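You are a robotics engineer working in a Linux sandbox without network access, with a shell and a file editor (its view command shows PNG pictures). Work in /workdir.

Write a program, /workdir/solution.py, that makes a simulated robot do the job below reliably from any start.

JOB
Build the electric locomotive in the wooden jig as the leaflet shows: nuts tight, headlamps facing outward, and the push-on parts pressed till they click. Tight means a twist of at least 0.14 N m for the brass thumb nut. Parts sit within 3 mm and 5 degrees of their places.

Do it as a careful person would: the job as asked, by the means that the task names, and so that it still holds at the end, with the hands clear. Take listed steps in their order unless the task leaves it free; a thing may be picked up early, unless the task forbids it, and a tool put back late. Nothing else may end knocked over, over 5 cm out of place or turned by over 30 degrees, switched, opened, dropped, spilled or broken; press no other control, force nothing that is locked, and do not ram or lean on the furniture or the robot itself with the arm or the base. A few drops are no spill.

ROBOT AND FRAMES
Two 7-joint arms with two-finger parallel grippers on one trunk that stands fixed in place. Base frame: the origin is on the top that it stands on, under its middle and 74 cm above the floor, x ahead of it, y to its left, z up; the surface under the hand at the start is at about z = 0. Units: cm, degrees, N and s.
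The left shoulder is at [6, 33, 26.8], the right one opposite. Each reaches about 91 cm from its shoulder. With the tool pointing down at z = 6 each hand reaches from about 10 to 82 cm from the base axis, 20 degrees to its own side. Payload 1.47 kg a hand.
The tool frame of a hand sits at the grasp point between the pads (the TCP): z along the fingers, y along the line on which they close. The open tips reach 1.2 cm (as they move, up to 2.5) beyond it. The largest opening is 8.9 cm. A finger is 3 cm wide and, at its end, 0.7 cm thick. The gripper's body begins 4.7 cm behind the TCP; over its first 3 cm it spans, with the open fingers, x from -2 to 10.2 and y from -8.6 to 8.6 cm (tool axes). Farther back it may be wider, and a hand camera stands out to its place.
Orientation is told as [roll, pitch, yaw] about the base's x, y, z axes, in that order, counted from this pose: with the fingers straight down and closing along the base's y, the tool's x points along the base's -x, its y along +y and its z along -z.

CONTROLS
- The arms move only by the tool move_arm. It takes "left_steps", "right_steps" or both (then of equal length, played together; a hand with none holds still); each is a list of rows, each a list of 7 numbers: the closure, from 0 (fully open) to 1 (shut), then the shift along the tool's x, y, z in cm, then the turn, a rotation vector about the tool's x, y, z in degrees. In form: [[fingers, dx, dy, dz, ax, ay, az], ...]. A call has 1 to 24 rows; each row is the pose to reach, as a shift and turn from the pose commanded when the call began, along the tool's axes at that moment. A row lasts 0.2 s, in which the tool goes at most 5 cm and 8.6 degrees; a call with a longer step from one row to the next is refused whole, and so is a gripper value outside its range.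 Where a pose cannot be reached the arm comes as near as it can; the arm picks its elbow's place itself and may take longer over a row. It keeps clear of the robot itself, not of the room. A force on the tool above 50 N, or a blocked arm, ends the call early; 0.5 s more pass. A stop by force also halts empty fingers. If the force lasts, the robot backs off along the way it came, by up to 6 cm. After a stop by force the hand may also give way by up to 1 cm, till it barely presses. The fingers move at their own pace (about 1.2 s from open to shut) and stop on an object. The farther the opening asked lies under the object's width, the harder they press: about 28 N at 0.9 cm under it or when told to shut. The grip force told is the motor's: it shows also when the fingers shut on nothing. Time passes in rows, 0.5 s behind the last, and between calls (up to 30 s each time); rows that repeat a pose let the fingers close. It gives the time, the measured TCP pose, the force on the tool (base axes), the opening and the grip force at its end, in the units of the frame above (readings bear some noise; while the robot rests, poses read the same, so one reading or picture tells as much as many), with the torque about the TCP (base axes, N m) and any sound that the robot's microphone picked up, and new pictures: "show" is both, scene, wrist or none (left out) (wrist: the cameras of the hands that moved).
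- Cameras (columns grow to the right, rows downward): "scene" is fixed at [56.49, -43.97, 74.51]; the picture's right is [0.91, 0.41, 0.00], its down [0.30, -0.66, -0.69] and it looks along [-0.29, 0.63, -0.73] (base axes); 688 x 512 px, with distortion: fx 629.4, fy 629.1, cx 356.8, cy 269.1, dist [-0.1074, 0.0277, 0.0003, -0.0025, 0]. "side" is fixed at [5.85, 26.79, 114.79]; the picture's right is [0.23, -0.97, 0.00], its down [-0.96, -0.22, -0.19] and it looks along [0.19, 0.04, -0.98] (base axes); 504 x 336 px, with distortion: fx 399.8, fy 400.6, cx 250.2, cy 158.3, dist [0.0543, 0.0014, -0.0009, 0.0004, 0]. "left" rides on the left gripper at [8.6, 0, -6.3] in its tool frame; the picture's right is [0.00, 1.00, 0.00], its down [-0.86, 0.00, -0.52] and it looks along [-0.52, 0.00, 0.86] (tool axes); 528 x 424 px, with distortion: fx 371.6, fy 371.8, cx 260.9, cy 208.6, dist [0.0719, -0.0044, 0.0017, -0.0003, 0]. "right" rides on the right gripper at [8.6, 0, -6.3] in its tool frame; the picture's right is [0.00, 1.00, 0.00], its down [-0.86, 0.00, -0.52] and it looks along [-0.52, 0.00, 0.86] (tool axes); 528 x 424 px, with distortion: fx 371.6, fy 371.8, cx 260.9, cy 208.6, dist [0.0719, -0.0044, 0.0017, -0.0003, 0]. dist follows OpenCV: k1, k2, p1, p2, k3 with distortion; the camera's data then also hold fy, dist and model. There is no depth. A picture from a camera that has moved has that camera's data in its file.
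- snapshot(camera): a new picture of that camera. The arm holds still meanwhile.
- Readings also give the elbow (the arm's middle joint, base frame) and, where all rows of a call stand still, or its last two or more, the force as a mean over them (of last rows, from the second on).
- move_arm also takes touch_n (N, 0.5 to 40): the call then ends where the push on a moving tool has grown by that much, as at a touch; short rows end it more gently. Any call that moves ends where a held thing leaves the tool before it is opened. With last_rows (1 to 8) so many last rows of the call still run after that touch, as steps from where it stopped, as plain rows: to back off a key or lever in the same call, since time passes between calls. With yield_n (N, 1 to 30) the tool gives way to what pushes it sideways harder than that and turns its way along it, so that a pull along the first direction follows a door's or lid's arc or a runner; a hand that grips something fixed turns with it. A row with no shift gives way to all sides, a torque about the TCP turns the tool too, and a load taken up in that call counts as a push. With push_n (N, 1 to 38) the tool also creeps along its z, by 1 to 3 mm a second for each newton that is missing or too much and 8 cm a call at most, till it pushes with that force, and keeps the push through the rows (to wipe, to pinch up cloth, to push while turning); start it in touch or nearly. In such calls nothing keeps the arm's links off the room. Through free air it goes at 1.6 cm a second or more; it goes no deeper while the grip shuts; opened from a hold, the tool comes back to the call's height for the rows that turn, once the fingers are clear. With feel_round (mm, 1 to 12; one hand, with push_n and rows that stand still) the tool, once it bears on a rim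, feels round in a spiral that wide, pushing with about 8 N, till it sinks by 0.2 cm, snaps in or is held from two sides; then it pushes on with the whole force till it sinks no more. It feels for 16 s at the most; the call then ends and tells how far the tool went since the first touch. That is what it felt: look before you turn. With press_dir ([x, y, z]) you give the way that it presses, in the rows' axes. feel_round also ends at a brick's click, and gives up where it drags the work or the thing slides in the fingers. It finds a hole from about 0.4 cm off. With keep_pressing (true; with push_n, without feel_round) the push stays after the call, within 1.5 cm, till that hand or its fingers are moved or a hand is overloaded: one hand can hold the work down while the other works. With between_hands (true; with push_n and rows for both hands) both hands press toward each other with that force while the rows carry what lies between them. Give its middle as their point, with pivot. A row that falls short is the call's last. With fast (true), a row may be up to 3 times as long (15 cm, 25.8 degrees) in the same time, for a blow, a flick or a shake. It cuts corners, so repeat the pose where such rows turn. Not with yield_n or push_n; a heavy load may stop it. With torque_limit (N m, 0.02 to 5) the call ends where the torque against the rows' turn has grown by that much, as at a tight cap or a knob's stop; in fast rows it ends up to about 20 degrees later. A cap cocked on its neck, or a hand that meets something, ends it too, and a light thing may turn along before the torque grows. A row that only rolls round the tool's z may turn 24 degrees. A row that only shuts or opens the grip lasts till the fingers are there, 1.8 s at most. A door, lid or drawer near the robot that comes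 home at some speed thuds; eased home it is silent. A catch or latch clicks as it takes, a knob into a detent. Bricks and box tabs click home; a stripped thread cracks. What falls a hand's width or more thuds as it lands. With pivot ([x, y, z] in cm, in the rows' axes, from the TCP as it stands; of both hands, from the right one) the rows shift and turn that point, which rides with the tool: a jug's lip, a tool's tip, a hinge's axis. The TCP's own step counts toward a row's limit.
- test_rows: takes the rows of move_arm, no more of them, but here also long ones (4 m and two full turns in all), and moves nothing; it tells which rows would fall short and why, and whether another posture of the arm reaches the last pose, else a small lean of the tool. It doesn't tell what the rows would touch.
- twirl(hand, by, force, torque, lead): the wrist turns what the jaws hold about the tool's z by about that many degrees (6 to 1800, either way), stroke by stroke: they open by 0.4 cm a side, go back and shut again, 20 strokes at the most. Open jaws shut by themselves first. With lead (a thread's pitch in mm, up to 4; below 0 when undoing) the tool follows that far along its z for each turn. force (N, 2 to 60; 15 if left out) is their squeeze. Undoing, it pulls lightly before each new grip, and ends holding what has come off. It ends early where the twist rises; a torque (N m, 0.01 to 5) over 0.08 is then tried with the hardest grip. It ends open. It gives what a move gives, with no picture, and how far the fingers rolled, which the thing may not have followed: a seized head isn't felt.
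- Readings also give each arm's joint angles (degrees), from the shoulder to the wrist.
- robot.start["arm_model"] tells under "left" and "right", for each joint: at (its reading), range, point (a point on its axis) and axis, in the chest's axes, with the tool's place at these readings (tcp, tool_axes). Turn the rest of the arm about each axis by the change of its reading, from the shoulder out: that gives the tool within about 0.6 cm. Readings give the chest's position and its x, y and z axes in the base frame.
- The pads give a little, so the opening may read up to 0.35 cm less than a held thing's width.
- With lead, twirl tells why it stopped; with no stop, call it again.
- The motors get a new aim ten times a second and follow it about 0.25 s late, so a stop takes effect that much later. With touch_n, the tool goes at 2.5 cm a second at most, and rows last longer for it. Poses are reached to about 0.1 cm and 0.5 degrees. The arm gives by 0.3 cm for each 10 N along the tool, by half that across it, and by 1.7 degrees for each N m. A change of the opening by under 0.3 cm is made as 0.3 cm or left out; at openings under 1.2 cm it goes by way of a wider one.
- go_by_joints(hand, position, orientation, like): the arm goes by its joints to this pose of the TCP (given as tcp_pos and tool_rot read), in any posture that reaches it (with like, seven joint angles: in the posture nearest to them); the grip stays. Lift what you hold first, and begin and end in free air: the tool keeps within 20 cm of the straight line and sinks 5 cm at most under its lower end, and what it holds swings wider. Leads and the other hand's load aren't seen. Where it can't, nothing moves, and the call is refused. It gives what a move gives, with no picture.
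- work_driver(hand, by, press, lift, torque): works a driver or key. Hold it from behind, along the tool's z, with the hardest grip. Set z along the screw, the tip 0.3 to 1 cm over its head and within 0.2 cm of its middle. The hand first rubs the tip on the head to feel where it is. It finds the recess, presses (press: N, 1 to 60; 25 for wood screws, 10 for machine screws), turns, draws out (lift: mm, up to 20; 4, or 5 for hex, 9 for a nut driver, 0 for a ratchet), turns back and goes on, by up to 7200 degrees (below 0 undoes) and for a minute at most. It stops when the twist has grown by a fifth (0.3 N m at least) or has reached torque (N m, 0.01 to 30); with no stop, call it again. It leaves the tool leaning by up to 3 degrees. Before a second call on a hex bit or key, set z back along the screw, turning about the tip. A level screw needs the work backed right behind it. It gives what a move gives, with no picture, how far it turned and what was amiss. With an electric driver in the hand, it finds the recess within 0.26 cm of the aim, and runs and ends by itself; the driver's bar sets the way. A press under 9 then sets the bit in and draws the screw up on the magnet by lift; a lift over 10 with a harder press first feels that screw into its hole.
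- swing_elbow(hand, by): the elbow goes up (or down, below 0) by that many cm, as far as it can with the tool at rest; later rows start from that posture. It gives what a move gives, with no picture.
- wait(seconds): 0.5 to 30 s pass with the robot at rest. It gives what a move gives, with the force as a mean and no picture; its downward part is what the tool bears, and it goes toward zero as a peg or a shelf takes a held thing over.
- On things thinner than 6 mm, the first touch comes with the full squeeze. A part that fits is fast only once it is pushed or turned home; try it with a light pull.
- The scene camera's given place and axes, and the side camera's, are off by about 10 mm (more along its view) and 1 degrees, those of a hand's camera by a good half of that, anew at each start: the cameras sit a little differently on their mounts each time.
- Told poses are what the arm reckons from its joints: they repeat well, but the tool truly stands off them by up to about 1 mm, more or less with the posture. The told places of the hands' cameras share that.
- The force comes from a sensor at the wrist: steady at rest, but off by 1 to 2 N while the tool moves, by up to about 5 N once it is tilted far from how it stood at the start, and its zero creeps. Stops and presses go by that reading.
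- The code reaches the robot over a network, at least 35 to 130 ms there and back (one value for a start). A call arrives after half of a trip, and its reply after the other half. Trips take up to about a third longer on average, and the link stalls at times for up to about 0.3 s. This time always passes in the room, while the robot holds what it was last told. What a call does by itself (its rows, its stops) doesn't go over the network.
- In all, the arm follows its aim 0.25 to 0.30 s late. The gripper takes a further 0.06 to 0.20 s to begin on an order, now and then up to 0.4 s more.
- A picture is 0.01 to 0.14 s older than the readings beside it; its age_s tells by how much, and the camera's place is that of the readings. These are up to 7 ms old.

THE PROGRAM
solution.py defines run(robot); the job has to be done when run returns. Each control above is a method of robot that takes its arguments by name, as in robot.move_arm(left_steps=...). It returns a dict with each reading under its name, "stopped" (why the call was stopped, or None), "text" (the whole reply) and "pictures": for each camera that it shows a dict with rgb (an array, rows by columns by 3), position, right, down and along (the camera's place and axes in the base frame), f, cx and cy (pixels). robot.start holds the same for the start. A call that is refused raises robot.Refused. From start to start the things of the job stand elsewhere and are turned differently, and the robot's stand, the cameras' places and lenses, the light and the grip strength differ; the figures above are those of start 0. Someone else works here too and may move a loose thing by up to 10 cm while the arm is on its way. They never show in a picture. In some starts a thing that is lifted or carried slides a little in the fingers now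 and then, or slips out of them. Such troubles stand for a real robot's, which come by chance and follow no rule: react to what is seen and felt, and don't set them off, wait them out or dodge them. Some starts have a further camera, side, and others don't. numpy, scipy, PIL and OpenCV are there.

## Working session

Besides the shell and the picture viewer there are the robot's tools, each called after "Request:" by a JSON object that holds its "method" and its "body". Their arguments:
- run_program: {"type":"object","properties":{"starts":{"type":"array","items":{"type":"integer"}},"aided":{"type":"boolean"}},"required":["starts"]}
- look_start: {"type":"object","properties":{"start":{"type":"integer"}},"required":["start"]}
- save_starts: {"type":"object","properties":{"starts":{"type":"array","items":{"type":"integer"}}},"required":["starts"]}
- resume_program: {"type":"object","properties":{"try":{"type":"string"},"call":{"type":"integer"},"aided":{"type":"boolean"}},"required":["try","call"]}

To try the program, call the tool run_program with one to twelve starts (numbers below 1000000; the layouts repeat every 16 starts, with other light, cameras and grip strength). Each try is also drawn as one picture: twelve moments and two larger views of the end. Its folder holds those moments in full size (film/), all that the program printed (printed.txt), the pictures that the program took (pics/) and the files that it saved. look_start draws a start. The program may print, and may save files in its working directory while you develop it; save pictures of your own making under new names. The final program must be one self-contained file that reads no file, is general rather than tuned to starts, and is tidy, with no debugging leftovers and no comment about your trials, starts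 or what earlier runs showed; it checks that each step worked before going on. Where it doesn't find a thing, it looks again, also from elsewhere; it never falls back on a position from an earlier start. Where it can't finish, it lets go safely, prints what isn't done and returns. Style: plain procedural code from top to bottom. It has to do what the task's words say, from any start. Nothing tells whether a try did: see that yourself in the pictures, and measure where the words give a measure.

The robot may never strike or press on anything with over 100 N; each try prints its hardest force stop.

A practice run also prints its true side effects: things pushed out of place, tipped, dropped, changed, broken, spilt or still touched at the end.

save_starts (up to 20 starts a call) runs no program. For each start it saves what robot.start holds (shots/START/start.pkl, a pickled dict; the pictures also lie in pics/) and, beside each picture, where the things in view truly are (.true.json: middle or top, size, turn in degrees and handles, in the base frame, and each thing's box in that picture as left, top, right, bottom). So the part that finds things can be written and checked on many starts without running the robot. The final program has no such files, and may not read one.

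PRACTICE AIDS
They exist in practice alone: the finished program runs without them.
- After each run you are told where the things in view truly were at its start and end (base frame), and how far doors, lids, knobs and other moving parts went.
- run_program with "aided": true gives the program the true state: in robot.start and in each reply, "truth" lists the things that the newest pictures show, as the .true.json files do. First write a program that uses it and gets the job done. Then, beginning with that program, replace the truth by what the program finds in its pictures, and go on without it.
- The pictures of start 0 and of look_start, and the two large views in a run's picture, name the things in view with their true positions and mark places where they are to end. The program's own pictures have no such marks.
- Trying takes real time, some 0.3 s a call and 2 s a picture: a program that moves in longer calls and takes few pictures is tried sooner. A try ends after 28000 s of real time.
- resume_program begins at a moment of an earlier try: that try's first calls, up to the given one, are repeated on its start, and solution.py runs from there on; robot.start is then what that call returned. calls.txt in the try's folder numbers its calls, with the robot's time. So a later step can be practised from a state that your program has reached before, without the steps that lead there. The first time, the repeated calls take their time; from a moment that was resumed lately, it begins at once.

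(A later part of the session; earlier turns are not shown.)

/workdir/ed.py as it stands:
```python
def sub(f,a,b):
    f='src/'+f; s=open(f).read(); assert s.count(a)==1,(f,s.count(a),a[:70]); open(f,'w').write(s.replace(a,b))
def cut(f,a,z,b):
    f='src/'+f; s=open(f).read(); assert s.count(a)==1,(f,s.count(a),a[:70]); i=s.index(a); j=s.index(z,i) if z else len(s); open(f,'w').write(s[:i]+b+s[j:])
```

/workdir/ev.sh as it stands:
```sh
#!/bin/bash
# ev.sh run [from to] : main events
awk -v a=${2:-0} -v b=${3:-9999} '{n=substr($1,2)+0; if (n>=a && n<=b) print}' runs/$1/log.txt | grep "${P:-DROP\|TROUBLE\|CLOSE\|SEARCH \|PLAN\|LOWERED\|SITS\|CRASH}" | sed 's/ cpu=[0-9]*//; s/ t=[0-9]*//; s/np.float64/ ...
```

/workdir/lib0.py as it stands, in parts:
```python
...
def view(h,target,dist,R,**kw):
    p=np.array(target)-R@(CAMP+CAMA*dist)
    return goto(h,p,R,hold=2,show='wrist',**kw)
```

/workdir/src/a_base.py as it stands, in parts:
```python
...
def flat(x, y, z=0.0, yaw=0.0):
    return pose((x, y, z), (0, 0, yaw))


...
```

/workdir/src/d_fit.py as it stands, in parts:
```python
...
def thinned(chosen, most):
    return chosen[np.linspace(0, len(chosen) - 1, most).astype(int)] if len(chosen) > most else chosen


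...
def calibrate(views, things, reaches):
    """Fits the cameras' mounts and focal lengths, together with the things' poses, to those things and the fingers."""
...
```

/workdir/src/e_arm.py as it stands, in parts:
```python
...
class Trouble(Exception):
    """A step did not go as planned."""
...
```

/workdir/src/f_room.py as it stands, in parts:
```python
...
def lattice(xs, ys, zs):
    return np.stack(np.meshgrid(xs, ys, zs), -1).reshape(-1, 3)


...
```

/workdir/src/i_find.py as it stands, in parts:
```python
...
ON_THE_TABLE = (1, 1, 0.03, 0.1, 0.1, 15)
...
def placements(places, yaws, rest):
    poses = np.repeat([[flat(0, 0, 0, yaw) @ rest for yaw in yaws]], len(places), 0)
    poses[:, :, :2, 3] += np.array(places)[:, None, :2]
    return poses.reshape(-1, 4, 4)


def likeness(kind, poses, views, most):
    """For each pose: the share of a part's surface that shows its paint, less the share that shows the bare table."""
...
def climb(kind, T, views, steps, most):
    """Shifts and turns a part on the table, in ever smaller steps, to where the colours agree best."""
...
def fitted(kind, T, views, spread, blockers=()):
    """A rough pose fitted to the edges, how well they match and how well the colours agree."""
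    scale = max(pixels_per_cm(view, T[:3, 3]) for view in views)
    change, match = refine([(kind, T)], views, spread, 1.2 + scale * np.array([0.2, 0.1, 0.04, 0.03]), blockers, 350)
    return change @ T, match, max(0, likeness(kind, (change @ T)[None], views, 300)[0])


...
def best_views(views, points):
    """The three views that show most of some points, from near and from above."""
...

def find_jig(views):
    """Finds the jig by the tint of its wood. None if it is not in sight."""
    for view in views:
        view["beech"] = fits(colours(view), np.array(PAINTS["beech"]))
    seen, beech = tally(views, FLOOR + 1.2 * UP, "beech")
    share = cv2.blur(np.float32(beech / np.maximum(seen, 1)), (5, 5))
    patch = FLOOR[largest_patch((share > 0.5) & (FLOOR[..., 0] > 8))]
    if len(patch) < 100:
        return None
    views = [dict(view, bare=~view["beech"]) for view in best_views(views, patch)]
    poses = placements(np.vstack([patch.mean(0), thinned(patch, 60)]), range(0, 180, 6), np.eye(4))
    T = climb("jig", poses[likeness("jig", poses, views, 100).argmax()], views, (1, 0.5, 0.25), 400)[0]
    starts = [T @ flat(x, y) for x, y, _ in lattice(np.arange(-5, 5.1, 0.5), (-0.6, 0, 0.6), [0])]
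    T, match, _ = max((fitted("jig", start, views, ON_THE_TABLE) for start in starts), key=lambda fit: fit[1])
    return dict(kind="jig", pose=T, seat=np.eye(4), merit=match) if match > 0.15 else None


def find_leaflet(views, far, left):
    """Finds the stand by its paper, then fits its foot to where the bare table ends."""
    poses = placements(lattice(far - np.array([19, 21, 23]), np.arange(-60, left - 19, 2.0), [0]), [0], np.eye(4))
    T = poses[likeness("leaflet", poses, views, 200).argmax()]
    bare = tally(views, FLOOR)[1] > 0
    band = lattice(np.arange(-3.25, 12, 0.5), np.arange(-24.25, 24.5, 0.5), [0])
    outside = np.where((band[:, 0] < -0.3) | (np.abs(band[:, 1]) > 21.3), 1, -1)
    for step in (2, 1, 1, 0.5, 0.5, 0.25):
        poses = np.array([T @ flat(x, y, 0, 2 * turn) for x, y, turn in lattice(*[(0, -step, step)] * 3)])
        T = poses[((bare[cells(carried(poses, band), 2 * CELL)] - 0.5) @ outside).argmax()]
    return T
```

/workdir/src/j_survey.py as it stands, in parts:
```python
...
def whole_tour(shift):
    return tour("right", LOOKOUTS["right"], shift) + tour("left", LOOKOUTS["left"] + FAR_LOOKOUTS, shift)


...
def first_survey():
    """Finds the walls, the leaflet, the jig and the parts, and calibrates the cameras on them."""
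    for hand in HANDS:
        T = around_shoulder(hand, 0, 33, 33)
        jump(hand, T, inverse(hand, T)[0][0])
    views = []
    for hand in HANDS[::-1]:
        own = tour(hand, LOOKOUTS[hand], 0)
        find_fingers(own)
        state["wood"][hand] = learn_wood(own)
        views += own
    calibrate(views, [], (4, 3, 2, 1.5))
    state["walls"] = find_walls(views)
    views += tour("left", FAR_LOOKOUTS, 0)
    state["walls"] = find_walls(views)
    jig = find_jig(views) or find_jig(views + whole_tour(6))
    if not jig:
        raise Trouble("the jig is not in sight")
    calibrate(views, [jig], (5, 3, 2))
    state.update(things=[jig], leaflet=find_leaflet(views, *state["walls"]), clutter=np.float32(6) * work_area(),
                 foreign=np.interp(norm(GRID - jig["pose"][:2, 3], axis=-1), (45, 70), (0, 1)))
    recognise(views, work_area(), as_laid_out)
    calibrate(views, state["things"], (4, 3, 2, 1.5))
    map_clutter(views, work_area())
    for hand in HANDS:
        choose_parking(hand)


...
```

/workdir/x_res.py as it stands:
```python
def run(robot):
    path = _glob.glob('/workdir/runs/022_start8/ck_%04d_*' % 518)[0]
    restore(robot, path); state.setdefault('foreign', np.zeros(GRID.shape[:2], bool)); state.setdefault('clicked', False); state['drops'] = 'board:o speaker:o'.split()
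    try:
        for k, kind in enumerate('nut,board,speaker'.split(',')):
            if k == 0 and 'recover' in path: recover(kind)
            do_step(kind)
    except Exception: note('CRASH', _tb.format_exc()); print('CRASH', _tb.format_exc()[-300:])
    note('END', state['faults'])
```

```bash
cd /workdir && cat > e1.py <<'EOF'
from ed import *
sub('i_find.py', '''def find_jig(views):
    """Finds the jig by the tint of its wood. None if it is not in sight."""
''', '''def find_jig(views, least):
    """Finds the jig by the tint of its wood and calibrates the cameras on it. None unless its edges match that well."""
''')
cut('i_find.py', '''    views = [dict(view, bare=~view["beech"])''', 'def find_leaflet', '''    tinted = [dict(view, bare=~view["beech"]) for view in best_views(views, patch)]
    poses = placements(np.vstack([patch.mean(0), thinned(patch, 60)]), range(0, 180, 6), np.eye(4))
    T = climb("jig", poses[likeness("jig", poses, tinted, 100).argmax()], tinted, (1, 0.5, 0.25), 400)[0]
    starts = [T @ flat(x, y) for x, y, _ in lattice(np.arange(-3, 3.1, 0.5), (-0.6, 0, 0.6), [0])]
    T = max((fitted("jig", start, tinted, ON_THE_TABLE) for start in starts), key=lambda fit: fit[1] * fit[2])[0]
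    jig = dict(kind="jig", pose=T, seat=np.eye(4))
    calibrate(views, [jig], (5, 3, 2))
    return jig if fitted("jig", jig["pose"], views, ON_THE_TABLE)[1] > least else None


''')
sub('j_survey.py', '''    jig = find_jig(views) or find_jig(views + whole_tour(6))
    if not jig:
        raise Trouble("the jig is not in sight")
    calibrate(views, [jig], (5, 3, 2))
''', '''    jig = find_jig(views, 0.5) or find_jig(views + whole_tour(6), 0.3)
    if not jig:
        raise Trouble("the jig is not in sight")
''')
EOF
python e1.py; W=170 ./ev.sh 025_start36 900 1300 | head -40
```

```text
[905] TROUBLE the fingers met something on their way to the lamp
[918] CLOSE lamp True 0.58 rest [13.66 -26.96 0.61] up [0 1. 0] truth []
[918] PLAN lamp right 26.2 False [13.66 -26.96 0.65] [38.97 -29.64 0.65] w 2.0 tilt -40 up 0.0
[924] TROUBLE go_by_joints was refused: it found no way there; nothing moved
[931] TROUBLE the fingers met something on their way to the lamp
[944] CLOSE lamp True 0.61 rest [13.65 -26.97 0.62] up [0 1. -0] truth []
[944] PLAN lamp right 29.2 False [13.65 -26.97 0.65] [38.97 -29.65 0.65] w 2.0 tilt -40 up -0.0
[950] TROUBLE go_by_joints was refused: it found no way there; nothing moved
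[957] TROUBLE the fingers met something on their way to the lamp
[970] CLOSE lamp True 0.6 rest [13.66 -26.97 0.61] up [0 1. 0] truth []
[970] PLAN lamp right 32.2 False [13.66 -26.97 0.65] [38.97 -29.64 0.65] w 2.0 tilt -40 up 0.0
[976] TROUBLE go_by_joints was refused: it found no way there; nothing moved
[983] TROUBLE the fingers met something on their way to the lamp
[996] CLOSE lamp True 0.62 rest [13.62 -26.99 0.58] up [0 1. 0] truth []
[996] PLAN lamp right 35.3 False [13.62 -26.99 0.65] [38.96 -29.66 0.65] w 2.0 tilt -40 up 0.0
[1002] TROUBLE go_by_joints was refused: it found no way there; nothing moved
[1009] TROUBLE the fingers met something on their way to the lamp
[1022] CLOSE lamp True 0.6 rest [13.67 -26.99 0.63] up [0 1. 0] truth []
[1022] PLAN lamp right 38.2 False [13.67 -26.99 0.65] [38.97 -29.65 0.65] w 2.0 tilt -40 up 0.0
[1028] TROUBLE go_by_joints was refused: it found no way there; nothing moved
[1035] TROUBLE the right arm stopped on its way
[1049] CLOSE lamp True 0.6 rest [13.62 -26.98 0.58] up [-0 1. 0] truth []
[1049] PLAN lamp right 41.3 False [13.62 -26.98 0.65] [38.97 -29.65 0.65] w 2.0 tilt -40 up 0.0
[1055] TROUBLE go_by_joints was refused: it found no way there; nothing moved
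[1062] TROUBLE the fingers met something on their way to the lamp
[1075] CLOSE lamp True 0.63 rest [13.66 -26.97 0.59] up [0 1. 0] truth []
[1075] PLAN lamp right 44.2 False [13.66 -26.97 0.65] [38.97 -29.64 0.65] w 2.0 tilt -40 up 0.0
[1081] TROUBLE go_by_joints was refused: it found no way there; nothing moved
[1088] TROUBLE the fingers met something on their way to the lamp
[1101] CLOSE lamp True 0.59 rest [13.65 -27. 0.59] up [-0 1. 0] truth []
[1101] PLAN lamp right 47.3 False [13.65 -27. 0.65] [38.96 -29.66 0.65] w 2.0 tilt -40 up 0.0
[1108] TROUBLE go_by_joints was refused: it found no way there; nothing moved
[1115] TROUBLE the fingers met something on their way to the lamp
[1128] CLOSE lamp True 0.58 rest [13.63 -27.02 0.59] up [0 1. 0] truth []
[1128] PLAN lamp right 50.3 False [13.63 -27.02 0.65] [38.96 -29.66 0.65] w 2.0 tilt -40 up 0.0
[1135] TROUBLE go_by_joints was refused: it found no way there; nothing moved
[1142] TROUBLE the fingers met something on their way to the lamp
[1156] CLOSE lamp True 0.63 rest [13.63 -26.99 0.58] up [-0 1. 0] truth []
[1156] PLAN lamp right 53.2 False [13.63 -26.99 0.65] [38.96 -29.65 0.65] w 2.0 tilt -40 up 0.0
[1162] TROUBLE go_by_joints was refused: it found no way there; nothing moved
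```

```bash
cd /workdir; ls; wc -l src/*.py; cat build.py
```

```text
a.txt
build.py
cam.py
ck
ck.py
closes.py
db.pkl
dev.py
e1.py
ed.py
endpics.py
ev.sh
fit5.pkl
fit5b.pkl
fit5c.pkl
fitdim.py
lg.sh
lib0.py
mkres.sh
o0
o1
old
paints.pkl
pics
r0.pkl
r1.pkl
r2.pkl
rect.py
runs
sh2.py
shots
show.py
solution.py
src
start0
t.py
t1.py
t2.py
t_cases.py
t_jig.py
t_lost.py
t_mock.py
t_perch.py
t_plan.py
t_rec.py
t_self.py
t_stat.py
t_surv.py
t_turn.py
v
x_a.py
x_b.py
x_c.py
x_drop.py
x_res.py
x_survey.py
    73 src/a_base.py
   136 src/b_solid.py
   143 src/c_parts.py
   213 src/d_fit.py
   131 src/e_arm.py
   114 src/f_room.py
   172 src/g_move.py
   108 src/h_map.py
   260 src/i_find.py
    83 src/j_survey.py
   252 src/j_t_lost.py
   303 src/k_plan.py
   218 src/l_handle.py
   200 src/m_seat.py
   160 src/n_job.py
   101 src/z_log.py
  2667 total
import sys,glob
parts=sorted(glob.glob('/workdir/src/[a-y]_*.py'))
s=''.join(open(p).read() for p in parts)
if len(sys.argv)>1:
    s+='\n\n'+open('/workdir/src/z_log.py').read()
    for a in sys.argv[1:]:
        if a!='log': s+='\n\n'+open(a).read()
open('/workdir/solution.py','w').write(s); print(len(s.splitlines()),'lines')
```

```bash
cd /workdir; cat ev.sh lg.sh ck.py ed.py mkres.sh; ls runs 2>/dev/null | tail -20
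```

```text
#!/bin/bash
# ev.sh run [from to] : main events
awk -v a=${2:-0} -v b=${3:-9999} '{n=substr($1,2)+0; if (n>=a && n<=b) print}' runs/$1/log.txt | grep "${P:-DROP\|TROUBLE\|CLOSE\|SEARCH \|PLAN\|LOWERED\|SITS\|CRASH}" | sed 's/ cpu=[0-9]*//; s/ t=[0-9]*//; s/np.float64//g; s/   */ /g; s/\[ /[/g; s/ \]/]/g; s/, /,/g; s/0\. /0 /g; s/0\.\]/0]/g' | cut -c1-${W:-170}
#!/bin/bash
# lg.sh run from to : compact log of calls
awk -v a=$2 -v b=$3 '{n=substr($1,2)+0; if (n>=a && n<=b) print}' runs/$1/log.txt | sed "s/move_arm //; s/go_by_joints/joints/; s/; the commanded pose[^'\"]*\('s line[^\"]*\)\?//; s/ cpu=[0-9]*//; s/the force on the tool changed by as much as was asked/TOUCH/; s/ (right hand)//; s/ (left hand)//; s/\.0\b//g; s/, /,/g; s/   */ /g" | ( [ -z "$Q" ] && sed "s/q \[[^]]*\]//" || cat ) | ( [ -z "$M" ] && sed "s/M \[[^]]*\]//" || cat ) | cut -c1-${W:-260}
exec(open('show.py').read().split("if __name__")[0])
import gzip
def ck(run,n):
    state.update(pickle.load(gzip.open(glob.glob(f'runs/{run}/ck_{n:04d}_*')[0])))
    state.setdefault('foreign',np.zeros(GRID.shape[:2],bool)); state.setdefault('clicked',False)
    line=[l for l in open(f'runs/{run}/log.txt') if '>' in l and ' tcp ' in l and int(l[1:].split()[0])<=n]; r={'time_s':0}
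    for h in HANDS:
        l=[l for l in line if re.search(r'> \w+ '+h[0]+' ',l)][-1]; m=re.search(r"tcp (\[.*?\]) (\[.*?\]) F .* w (\S+) \S+ q (\[.*?\])",l)
        r.update({h+'_tcp_pos':eval(m[1]),h+'_tool_rot':eval(m[2]),h+'_opening':float(m[3]),h+'_joint angles':eval(m[4])})
    state['reading']=r
def note(*a): print(*a)
def sub(f,a,b):
    f='src/'+f; s=open(f).read(); assert s.count(a)==1,(f,s.count(a),a[:70]); open(f,'w').write(s.replace(a,b))
def cut(f,a,z,b):
    f='src/'+f; s=open(f).read(); assert s.count(a)==1,(f,s.count(a),a[:70]); i=s.index(a); j=s.index(z,i) if z else len(s); open(f,'w').write(s[:i]+b+s[j:])
#!/bin/bash
# mkres.sh RUN CALL kind1,kind2 [drops]
cat > x_res.py <<F
def run(robot):
    path = _glob.glob('/workdir/runs/$1/ck_%04d_*' % $2)[0]
    restore(robot, path); state.setdefault('foreign', np.zeros(GRID.shape[:2], bool)); state.setdefault('clicked', False); state['drops'] = '$4'.split()
    try:
        for k, kind in enumerate('$3'.split(',')):
            if k == 0 and 'recover' in path: recover(kind)
            do_step(kind)
    except Exception: note('CRASH', _tb.format_exc()); print('CRASH', _tb.format_exc()[-300:])
    note('END', state['faults'])
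F
python build.py x_drop.py x_res.py
022_start15
022_start8
022_start9
023_start8
024_start24
024_start25
024_start26
024_start27
024_start28
024_start29
024_start30
024_start31
025_start32
025_start33
025_start34
025_start35
025_start36
025_start37
025_start38
025_start39
```

```bash
cd /workdir; cat src/a_base.py src/b_solid.py src/c_parts.py
```

```text
"""Builds the model locomotive of the leaflet in its wooden jig.

The hand cameras map the table and are calibrated on the jig. Every part is then located by fitting a
geometric model to the pictures, picked up, checked in the hand, put on by feel and checked in its seat.
Units are cm, degrees and N. A pose is a 4 x 4 matrix.
"""
from functools import cache

import cv2
import numpy as np
from scipy import ndimage
from scipy.optimize import minimize
from scipy.spatial.transform import Rotation

HANDS = ("left", "right")
DOWN = np.diag([-1.0, 1.0, -1.0])
UP = np.array([0.0, 0.0, 1.0])
inv = np.linalg.inv
norm = np.linalg.norm
state = {}


# ---------------------------------------------------------------- poses

def pose(position=(0, 0, 0), turn=(0, 0, 0)):
    """A pose from a position and a rotation vector."""
    T = np.eye(4)
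    T[:3, :3] = Rotation.from_rotvec(turn, degrees=True).as_matrix()
    T[:3, 3] = position
    return T


def flat(x, y, z=0.0, yaw=0.0):
    return pose((x, y, z), (0, 0, yaw))


def raised(T, height):
    return flat(0, 0, height) @ T


def tool(position, yaw, tilt=0.0):
    """A hand pose with the fingers down; a positive tilt leans the wrist away from the camera."""
    T = flat(*position, yaw) @ pose(turn=(0, tilt, 0))
    T[:3, :3] = T[:3, :3] @ DOWN
    return T


def apply(T, points):
    return np.asarray(points) @ T[:3, :3].T + T[:3, 3]


def gap(A, B):
    """Shift and rotation vector from pose A to pose B, in the axes of A."""
    D = inv(A) @ B
    return np.r_[D[:3, 3], Rotation.from_matrix(D[:3, :3]).as_rotvec(degrees=True)]


def yaw_of(T):
    """The turn about the vertical of a hand or of an upright part."""
    return np.degrees(np.arctan2(-T[..., 0, 1], T[..., 1, 1]))


def lean_of(T):
    return np.degrees(np.arccos(np.clip(T[2, 2], -1, 1)))


def wrap(angle, period=360):
    return (angle + period / 2) % period - period / 2


def unit(v):
    return v / (norm(v, axis=-1, keepdims=True) + 1e-12)


# ---------------------------------------------------------------- solid models

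def bar(axis, outline, start, end, paint, taper=1.0):
    """A convex solid: an outline in the two other axes, drawn out along one. With no length it is a mark."""
    outline = np.array(outline, float)
    top = outline.mean(0) + (outline - outline.mean(0)) * taper
    k = "xyz".index(axis)
    mark = start == end
    start -= 0.004 * np.sign(end) * mark
    return [(np.insert(outline, k, start, axis=1), np.insert(top, k, end, axis=1), paint, mark)]


def rectangle(u0, u1, v0, v1):
    return [(u0, v0), (u1, v0), (u1, v1), (u0, v1)]


def box(x0, x1, y0, y1, z0, z1, paint):
    return bar("z", rectangle(x0, x1, y0, y1), z0, z1, paint)


def arc(u, v, radius, first, last, count):
    a = np.radians(np.linspace(first, last, count))
    return list(zip(u + radius * np.cos(a), v + radius * np.sin(a)))


def rod(axis, u, v, radius, start, end, paint, taper=1.0):
    sides = 28 if radius > 0.545 else 14
    return bar(axis, arc(u, v, radius, 0, 360, sides + 1)[:-1], start, end, paint, taper)


def pin(x, y, radius, foot, top, paint):
    return rod("z", x, y, radius, foot, top - 0.15, paint) + rod("z", x, y, radius, top - 0.15, top, paint, 0.6)


def wire(start, end, paint):
    along = unit(np.subtract(end, start))
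    side = unit(np.cross(along, UP))
    ring = np.array(arc(0, 0, 0.06, 0, 315, 8)) @ np.array([side, np.cross(along, side)])
    return [(ring + start, ring + end, paint, False)]


def mirrored(axes, solids):
    for axis in axes:
        flip = np.where(np.arange(3) == "xyz".index(axis), -1, 1)
        solids = solids + [(low * flip, high * flip, paint, mark) for low, high, paint, mark in solids]
    return solids


def depths(model, points):
    """How far each point lies outside each solid of a model (below 0 inside)."""
    return np.maximum.reduceat(points @ model["normals"].T - model["levels"], model["firsts"], axis=1)


def build_model(solids, spacing=0.15):
    """Face planes, points along the edges and points on the surface of a set of convex solids."""
    normals, levels, firsts, edges, skin = [], [], [], [], []
    for number, (low, high, paint, mark) in enumerate(solids):
        n = len(low)
        middle = (low + high).mean(0) / 2
        faces = [np.array([low[i], low[(i + 1) % n], high[(i + 1) % n], high[i]]) for i in range(n)] + [low, high]
        centres = np.array([face.mean(0) for face in faces])
        areas = np.array([np.cross(face, np.roll(face, -1, 0)).sum(0) / 2 for face in faces])
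        out = unit(areas) * np.sign(((centres - middle) * areas).sum(1, keepdims=True))
        firsts.append(len(normals))
        normals += list(out)
        levels += list((out * centres).sum(1))
        lines = [(high[i], high[(i + 1) % n], i, n + 1) for i in range(n)]
        if not mark:
            lines += [(low[i], low[(i + 1) % n], i, n) for i in range(n)]
            lines += [(low[i], high[i], i, (i - 1) % n) for i in range(n)]
        for a, b, f, g in lines:
            count = int(np.ceil(norm(b - a) / spacing))
            along = unit(b - a)
            inward = [unit(centres[k] - a - along * ((centres[k] - a) @ along)) for k in (f, g)]
            facts = np.r_[along, out[n + 1 if mark else f], out[g], inward[0], inward[1], number, norm(b - a) / count]
            edges += [np.r_[a + (b - a) * (k + 0.5) / count, facts] for k in range(count)]
        for k in [n + 1] if mark else range(n + 2):
            face = faces[k]
            count = max(1, int(norm(areas[k]) / (1.5 * spacing) ** 2))
            fans = np.cumsum(norm(np.cross(face - centres[k], np.roll(face, -1, 0) - centres[k]), axis=1))
            u, v = (np.arange(count) + 0.5) / count, (np.arange(count) * 0.618 + 0.45) % 1
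            i = np.searchsorted(fans, u * fans[-1])
            w = ((u * fans[-1] - np.r_[0, fans][i]) / np.diff(np.r_[0, fans])[i])[:, None]
            rim = face[i] * (1 - w) + face[(i + 1) % len(face)] * w
            points = centres[k] + (rim - centres[k]) * np.sqrt(v)[:, None]
            skin.append(np.c_[points, np.tile(np.r_[out[k], number, norm(areas[k]) / count], (count, 1))])
    corners = [np.vstack(solid[:2]) for solid in solids]
    model = dict(normals=np.array(normals), levels=np.array(levels), firsts=np.array(firsts), corners=corners,
                 paints=np.array([solid[2] for solid in solids]), marks=np.array([solid[3] for solid in solids]),
                 low=np.vstack(corners).min(0), high=np.vstack(corners).max(0))
    edges, skin = np.array(edges), np.vstack(skin)
    owner = edges[:, 18].astype(int)
    others = (np.arange(len(solids)) != owner[:, None]) & ~model["marks"]
    alike = model["paints"] == model["paints"][owner][:, None]
    real, bare = model["marks"][owner], []
    for out, inward in ((edges[:, 6:9], edges[:, 12:15]), (edges[:, 9:12], edges[:, 15:18])):
        def within(rise, run):
            return (depths(model, edges[:, :3] + 0.012 * out * rise + 0.03 * inward * run) < 0) & others
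        bare.append(~within(1, 1).any(1))
        real = real | bare[-1] & ((~(within(-1, -1) & alike).any(1)) | within(1, -1).any(1))
    sharp = ((edges[:, 6:9] * edges[:, 9:12]).sum(1) < 0.85) | model["marks"][owner]
    edges[~bare[0], 6:9], edges[~bare[1], 9:12] = edges[~bare[0], 9:12], edges[~bare[1], 6:9]
    edges = edges[real]
    model.update(edge=edges[:, :3], along=edges[:, 3:6], side_a=edges[:, 6:9], side_b=edges[:, 9:12],
                 owner=owner[real], length=edges[:, 19], sharp=sharp[real])
    owner = skin[:, 6].astype(int)
    covering = np.where(model["marks"], np.arange(len(solids)) > owner[:, None], np.arange(len(solids)) != owner[:, None])
    under = depths(model, skin[:, :3] + 0.003 * skin[:, 3:6]) < np.where(model["marks"], 0.02, 0)
    skin = skin[~(under & covering).any(1)]
    model.update(skin=skin[:, :3], facing=skin[:, 3:6], skin_owner=skin[:, 6].astype(int), area=skin[:, 7],
                 centre=np.average(skin[:, :3], 0, skin[:, 7]))
    model["limits"] = np.float32([PAINTS[paint] for paint in model["paints"]])[model["skin_owner"]]
    return model


def hidden(model, points, eye, owner=None):
    """Which points a model hides from an eye, all in the model's axes."""
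    ray = eye - points
    start = points + 0.03 * unit(ray)
    with np.errstate(divide="ignore", invalid="ignore"):
        a, b = (model["low"] - start) / ray, (model["high"] - start) / ray
    near = np.minimum(a, b).max(1).clip(0) < np.maximum(a, b).min(1).clip(None, 1)
    normals, levels = model["normals"].astype(np.float32), model["levels"].astype(np.float32)
    here = start[near].astype(np.float32) @ normals.T - levels
    there = normals @ eye.astype(np.float32) - levels
    with np.errstate(divide="ignore", invalid="ignore"):
        cross = here / (here - there)
    enter = np.maximum.reduceat(np.where(here > 0, np.where(there > 0, 2, cross), 0), model["firsts"], axis=1)
    leave = np.minimum.reduceat(np.where((here <= 0) & (there > 0), cross, 1), model["firsts"], axis=1)
    hit = (enter < leave) & ~model["marks"]
    if owner is not None:
        hit[np.arange(len(hit)), owner[near]] = False
    near[near] = hit.any(1)
    return near


# ---------------------------------------------------------------- the parts
# Each stands upright on z = 0 with x along the locomotive; bonnet, coupling and lamp face +x.

def shape_finger():
    pad = arc(1.13, -0.45, 0.34, 0, 90, 4) + arc(-1.13, -0.45, 0.34, 90, 180, 4) + [(-1.46, -3.6), (1.46, -3.6)]
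    plate = arc(1.13, -0.37, 0.44, 0, 90, 4) + arc(-1.13, -0.37, 0.44, 90, 180, 4) + [(-1.56, -4.0), (1.56, -4.0)]
    return (bar("y", pad, 0, 0.22, "black") + bar("y", plate, 0.22, 0.71, "black")
            + box(-0.85, 0.85, 0.71, 1.34, -5.0, -1.15, "black"))


def shape_leaflet():
    return bar("y", [(0, 0), (18.3, 0), (18.3, 26.3), (14.0, 26.3)], -21.0, 21.0, "paper")


def shape_jig():
    cheek = [(1.25, 2.6), (1.88, 2.6), (1.88, 3.75), (1.55, 3.75), (1.25, 3.15)]
    stop = [(8.45, 2.6), (9.08, 2.6), (9.08, 3.75), (8.75, 3.75), (8.45, 3.15)]
    return (box(-11.5, 11.5, -3.8, 3.8, 0, 1.2, "beech")
            + mirrored("x", box(6.2, 9.08, -1.88, 1.88, 1.2, 2.6, "beech") + bar("y", stop, -1.18, 1.18, "beech"))
            + mirrored("xy", bar("x", cheek, 6.2, 8.22, "beech") + rod("z", 10.4, 2.7, 0.38, 1.25, 1.25, "steel")))


def shape_chassis():
    inner = [(1.4, 0.75), (3.36, 0.75), (3.36, 2.15), (3.1, 2.8), (1.4, 2.8)]
    outer = [(3.84, 0.75), (5.0, 0.75), (5.0, 2.8), (4.1, 2.8), (3.84, 2.15)]
    return (box(-5.0, 5.0, -0.9, 0.9, 0, 0.3, "grey") + box(-2.2, 2.2, -0.9, 0.9, 0.3, 1.2, "grey")
            + mirrored("y", box(-5.0, 5.0, 0.9, 1.2, 0, 0.75, "grey") + box(-1.4, 1.4, 0.9, 1.2, 0.75, 1.52, "grey"))
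            + mirrored("xy", bar("y", inner, 0.9, 1.2, "grey") + bar("y", outer, 0.9, 1.2, "grey"))
            + mirrored("x", box(5.0, 8.4, -1.2, 1.2, 0, 2.8, "grey") + box(2.2, 2.4, -0.9, 0.9, 0.3, 1.92, "grey")
                       + pin(6.4, 0, 0.25, 2.8, 5.5, "steel")))


def shape_wheelset():
    wheel = (rod("y", 0, 1.45, 1.45, 1.44, 1.52, "steel") + rod("y", 0, 1.45, 1.3, 1.52, 1.9, "steel")
             + rod("y", 0, 1.45, 1.12, 1.9, 1.9, "red") + rod("y", 0, 1.45, 0.78, 1.44, 1.25, "black", 0.3))
    return (mirrored("y", wheel) + rod("y", 0, 1.45, 0.2, -1.25, 1.25, "steel")
            + rod("y", 0, 1.45, 0.78, -0.25, 0.25, "brass"))


def shape_motor():
    can = [(0.85, 0.3), (0.85, 1.7), (0.6, 2.0), (-0.6, 2.0), (-0.85, 1.7), (-0.85, 0.3), (-0.6, 0), (0.6, 0)]
    end = (bar("x", can, 1.71, 1.99, "black") + rod("x", 0, 1.0, 0.1, 1.99, 2.9, "steel")
           + rod("x", 0, 1.0, 0.38, 2.9, 4.5, "brass"))
    return bar("x", can, -1.71, 1.71, "steel") + mirrored("x", end) + box(-0.9, 0.9, -0.35, 0.35, 2.0, 2.0, "brass")


def shape_footplate():
    end = (box(2.42, 10.0, -2.9, 2.9, 1.3, 1.6, "black") + rod("z", 6.4, 0, 0.31, 1.6, 1.6, "dark")
           + bar("y", [(3.3, 1.6), (3.66, 1.6), (3.5, 2.11), (3.41, 2.11)], -1.91, 1.91, "black")
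           + bar("y", [(8.52, 1.6), (8.85, 1.6), (8.66, 2.11), (8.55, 2.11)], -1.91, 1.91, "black")
           + box(9.7, 10.0, -2.9, 2.9, 0, 1.3, "red") + box(10.0, 11.3, -0.6, 0.6, 0.15, 0.48, "black")
           + pin(10.75, 0, 0.18, 0.48, 1.4, "steel"))
    side = (box(-2.42, 2.42, 1.01, 2.9, 1.3, 1.6, "black") + box(-9.7, 9.7, 2.7, 2.9, 0.7, 1.3, "black")
            + pin(0, 1.55, 0.18, 1.6, 2.25, "brass")
            + bar("x", [(2.2, 1.6), (2.53, 1.6), (2.41, 2.11), (2.3, 2.11)], -2.6, 2.6, "black"))
    buffer = rod("x", 2.05, 0.62, 0.17, 10.0, 10.55, "black") + rod("x", 2.05, 0.62, 0.41, 10.55, 10.74, "black")
    return mirrored("x", end) + mirrored("y", side) + mirrored("xy", buffer)


def shape_disc():
    return (rod("z", 0, 0, 1.7, 0, 1.4, "grey") + rod("z", 0, 0, 0.28, 1.4, 1.4, "dark")
            + rod("z", 0, 0, 0.28, -0.001, -0.001, "dark"))


def shape_nut():
    return (rod("z", 0, 0, 0.76, 0, 0.22, "brass") + rod("z", 0, 0, 1.1, 0.22, 1.1, "brass")
            + rod("z", 0, 0, 0.28, 1.1, 1.1, "dark") + rod("z", 0, 0, 0.28, -0.001, -0.001, "dark"))


def shape_board():
    pads = box(0.65, 0.85, 1.4, 1.82, 1.0, 1.0, "steel") + box(0.95, 1.15, 1.4, 1.82, 1.0, 1.0, "steel")
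    end = box(-1.3, 1.3, 1.05, 2.05, 0, 0.86, "black") + box(-0.4, 0.4, 1.29, 1.86, 1.0, 1.0, "black")
    return (box(-1.3, 1.3, -2.05, 2.05, 0.86, 1.0, "green") + mirrored("y", end) + mirrored("xy", pads)
            + pin(0, 0, 0.2, 1.0, 1.7, "brass"))


def shape_speaker():
    return (rod("z", 0, 0, 0.8, 0, 0.9, "steel") + rod("z", 0, 0, 1.1, 0.9, 1.4, "black")
            + rod("z", 0, 0, 1.1, 1.4, 1.4, "steel") + rod("z", 0, 0, 0.94, 1.4, 1.4, "black")
            + rod("z", 0, 0, 0.22, -0.001, -0.001, "dark"))


def shape_cab():
    def windows(axis, face, spans):
        return sum((bar(axis, rectangle(a, b, 3.5, 4.67), face, face, "dark") for a, b in spans), [])
    side = (box(-2.95, 2.95, 2.55, 2.8, 0, 2.72, "red") + box(-2.95, 2.95, 2.55, 2.8, 2.72, 5.2, "cream")
            + windows("y", 2.8, [(-2.5, -1.04), (-0.73, 0.73), (1.04, 2.5)]))
    end = (box(2.7, 2.95, -2.55, 2.55, 0, 2.72, "red") + box(2.7, 2.95, -2.55, 2.55, 2.72, 5.2, "cream")
           + windows("x", 2.95, [(-2.14, -0.25), (0.25, 2.14)]))
    return mirrored("y", side) + mirrored("x", end)


def shape_bonnet():
    shell = [(-2.2, 0), (2.2, 0)] + arc(1.5, 2.5, 0.7, 0, 90, 5) + arc(-1.5, 2.5, 0.7, 90, 180, 5)
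    return (bar("x", shell, -3.1, 3.1, "red") + pin(2.0, 0, 0.2, 3.2, 3.9, "brass")
            + bar("x", rectangle(-1.2, 1.2, 0.8, 2.6), 3.1, 3.1, "dark")
            + mirrored("y", bar("y", rectangle(-3.05, 3.05, 0.45, 0.75), 2.2, 2.2, "cream")))


def shape_coupling():
    return (box(-0.6, 0.6, -0.6, 0.6, 0, 1.5, "iron") + rod("z", 0, 0, 0.22, 1.5, 1.5, "dark")
            + box(0.6, 1.8, -0.19, 0.19, 0, 0.4, "iron") + box(1.43, 1.8, -0.19, 0.19, 0.4, 1.0, "iron")
            + box(1.15, 1.43, -0.19, 0.19, 0.7, 1.0, "iron"))


def shape_roof():
    vault = [(-2.9, 0.6), (2.9, 0.6), (2.9, 1.0), (2.1, 1.25), (0.9, 1.4), (-0.9, 1.4), (-2.1, 1.25), (-2.9, 1.0)]
    return (box(-2.65, 2.65, -2.5, 2.5, 0, 0.6, "grey") + bar("x", vault, -3.3, 3.3, "grey")
            + box(-2.0, 2.0, -1.4, 1.4, 1.2, 2.1, "grey") + mirrored("x", pin(1.1, 0, 0.2, 2.1, 2.7, "steel")))


def shape_pantograph():
    base = [(1.2, 0), (1.2, 0.76), (1.06, 0.9), (-1.06, 0.9), (-1.2, 0.76), (-1.2, 0)]
    arms = (wire((0.76, 1.0, 0.9), (2.17, 0.91, 1.56), "steel") + wire((2.17, 0.91, 1.56), (0, 0.59, 2.52), "steel")
            + wire((0.2, 1.39, 2.6), (0.2, 1.79, 2.32), "red"))
    end = wire((0.2, -1.39, 2.6), (0.2, 1.39, 2.6), "red") + wire((2.17, -0.91, 1.56), (2.17, 0.91, 1.56), "steel")
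    return (bar("x", base, -1.9, 1.9, "red") + mirrored("x", end + rod("z", 1.1, 0, 0.21, 0.9, 0.9, "dark"))
            + mirrored("xy", arms))


def shape_lamp():
    return (box(-0.58, 0.58, -0.58, 0.58, 0, 0.82, "black") + rod("x", 0, 1.4, 0.6, -0.44, 0.6, "black")
            + rod("x", 0, 1.4, 0.6, -0.44, -0.8, "black", 0.5) + rod("x", 0, 1.4, 0.65, 0.6, 0.7, "brass")
            + rod("x", 0, 1.4, 0.51, 0.7, 0.7, "cream") + rod("z", 0, 0, 0.22, -0.001, -0.001, "dark"))


# Lowest and highest brightness, yellowness and redness of each paint, against the table's wood.
PAINTS = dict(black=(-9, -0.25, -0.5, 0.25, -0.13, 0.1), iron=(-1.6, 0.15, -0.5, 0.15, -0.13, 0.06),
              grey=(-1.1, 9, -0.5, -0.06, -0.13, 0.05), steel=(-1.0, 9, -0.5, 0.15, -0.11, 0.07),
              brass=(-0.8, 9, 0.08, 9, -0.3, 0.06), red=(-9, 0.3, -9, 9, 0.06, 9), green=(-9, 0.3, -9, 9, -9, -0.15),
              cream=(-1.2, 9, -0.22, 0.15, -0.1, 0.15), dark=(-9, -0.1, -9, 9, -9, 9),
              beech=(-0.8, 0.4, -0.1, 0.25, 0.028, 0.2), paper=(-1.0, 9, -0.5, -0.08, -0.12, 0.06))
MODELS = {name[6:]: build_model(make(), 0.5 if name == "shape_leaflet" else 0.15)
          for name, make in list(globals().items()) if name.startswith("shape_")}


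def middle(kind, T):
    return apply(T, (MODELS[kind]["low"] + MODELS[kind]["high"]) / 2)


def extent(kind):
    return MODELS[kind]["high"] - MODELS[kind]["low"]
```

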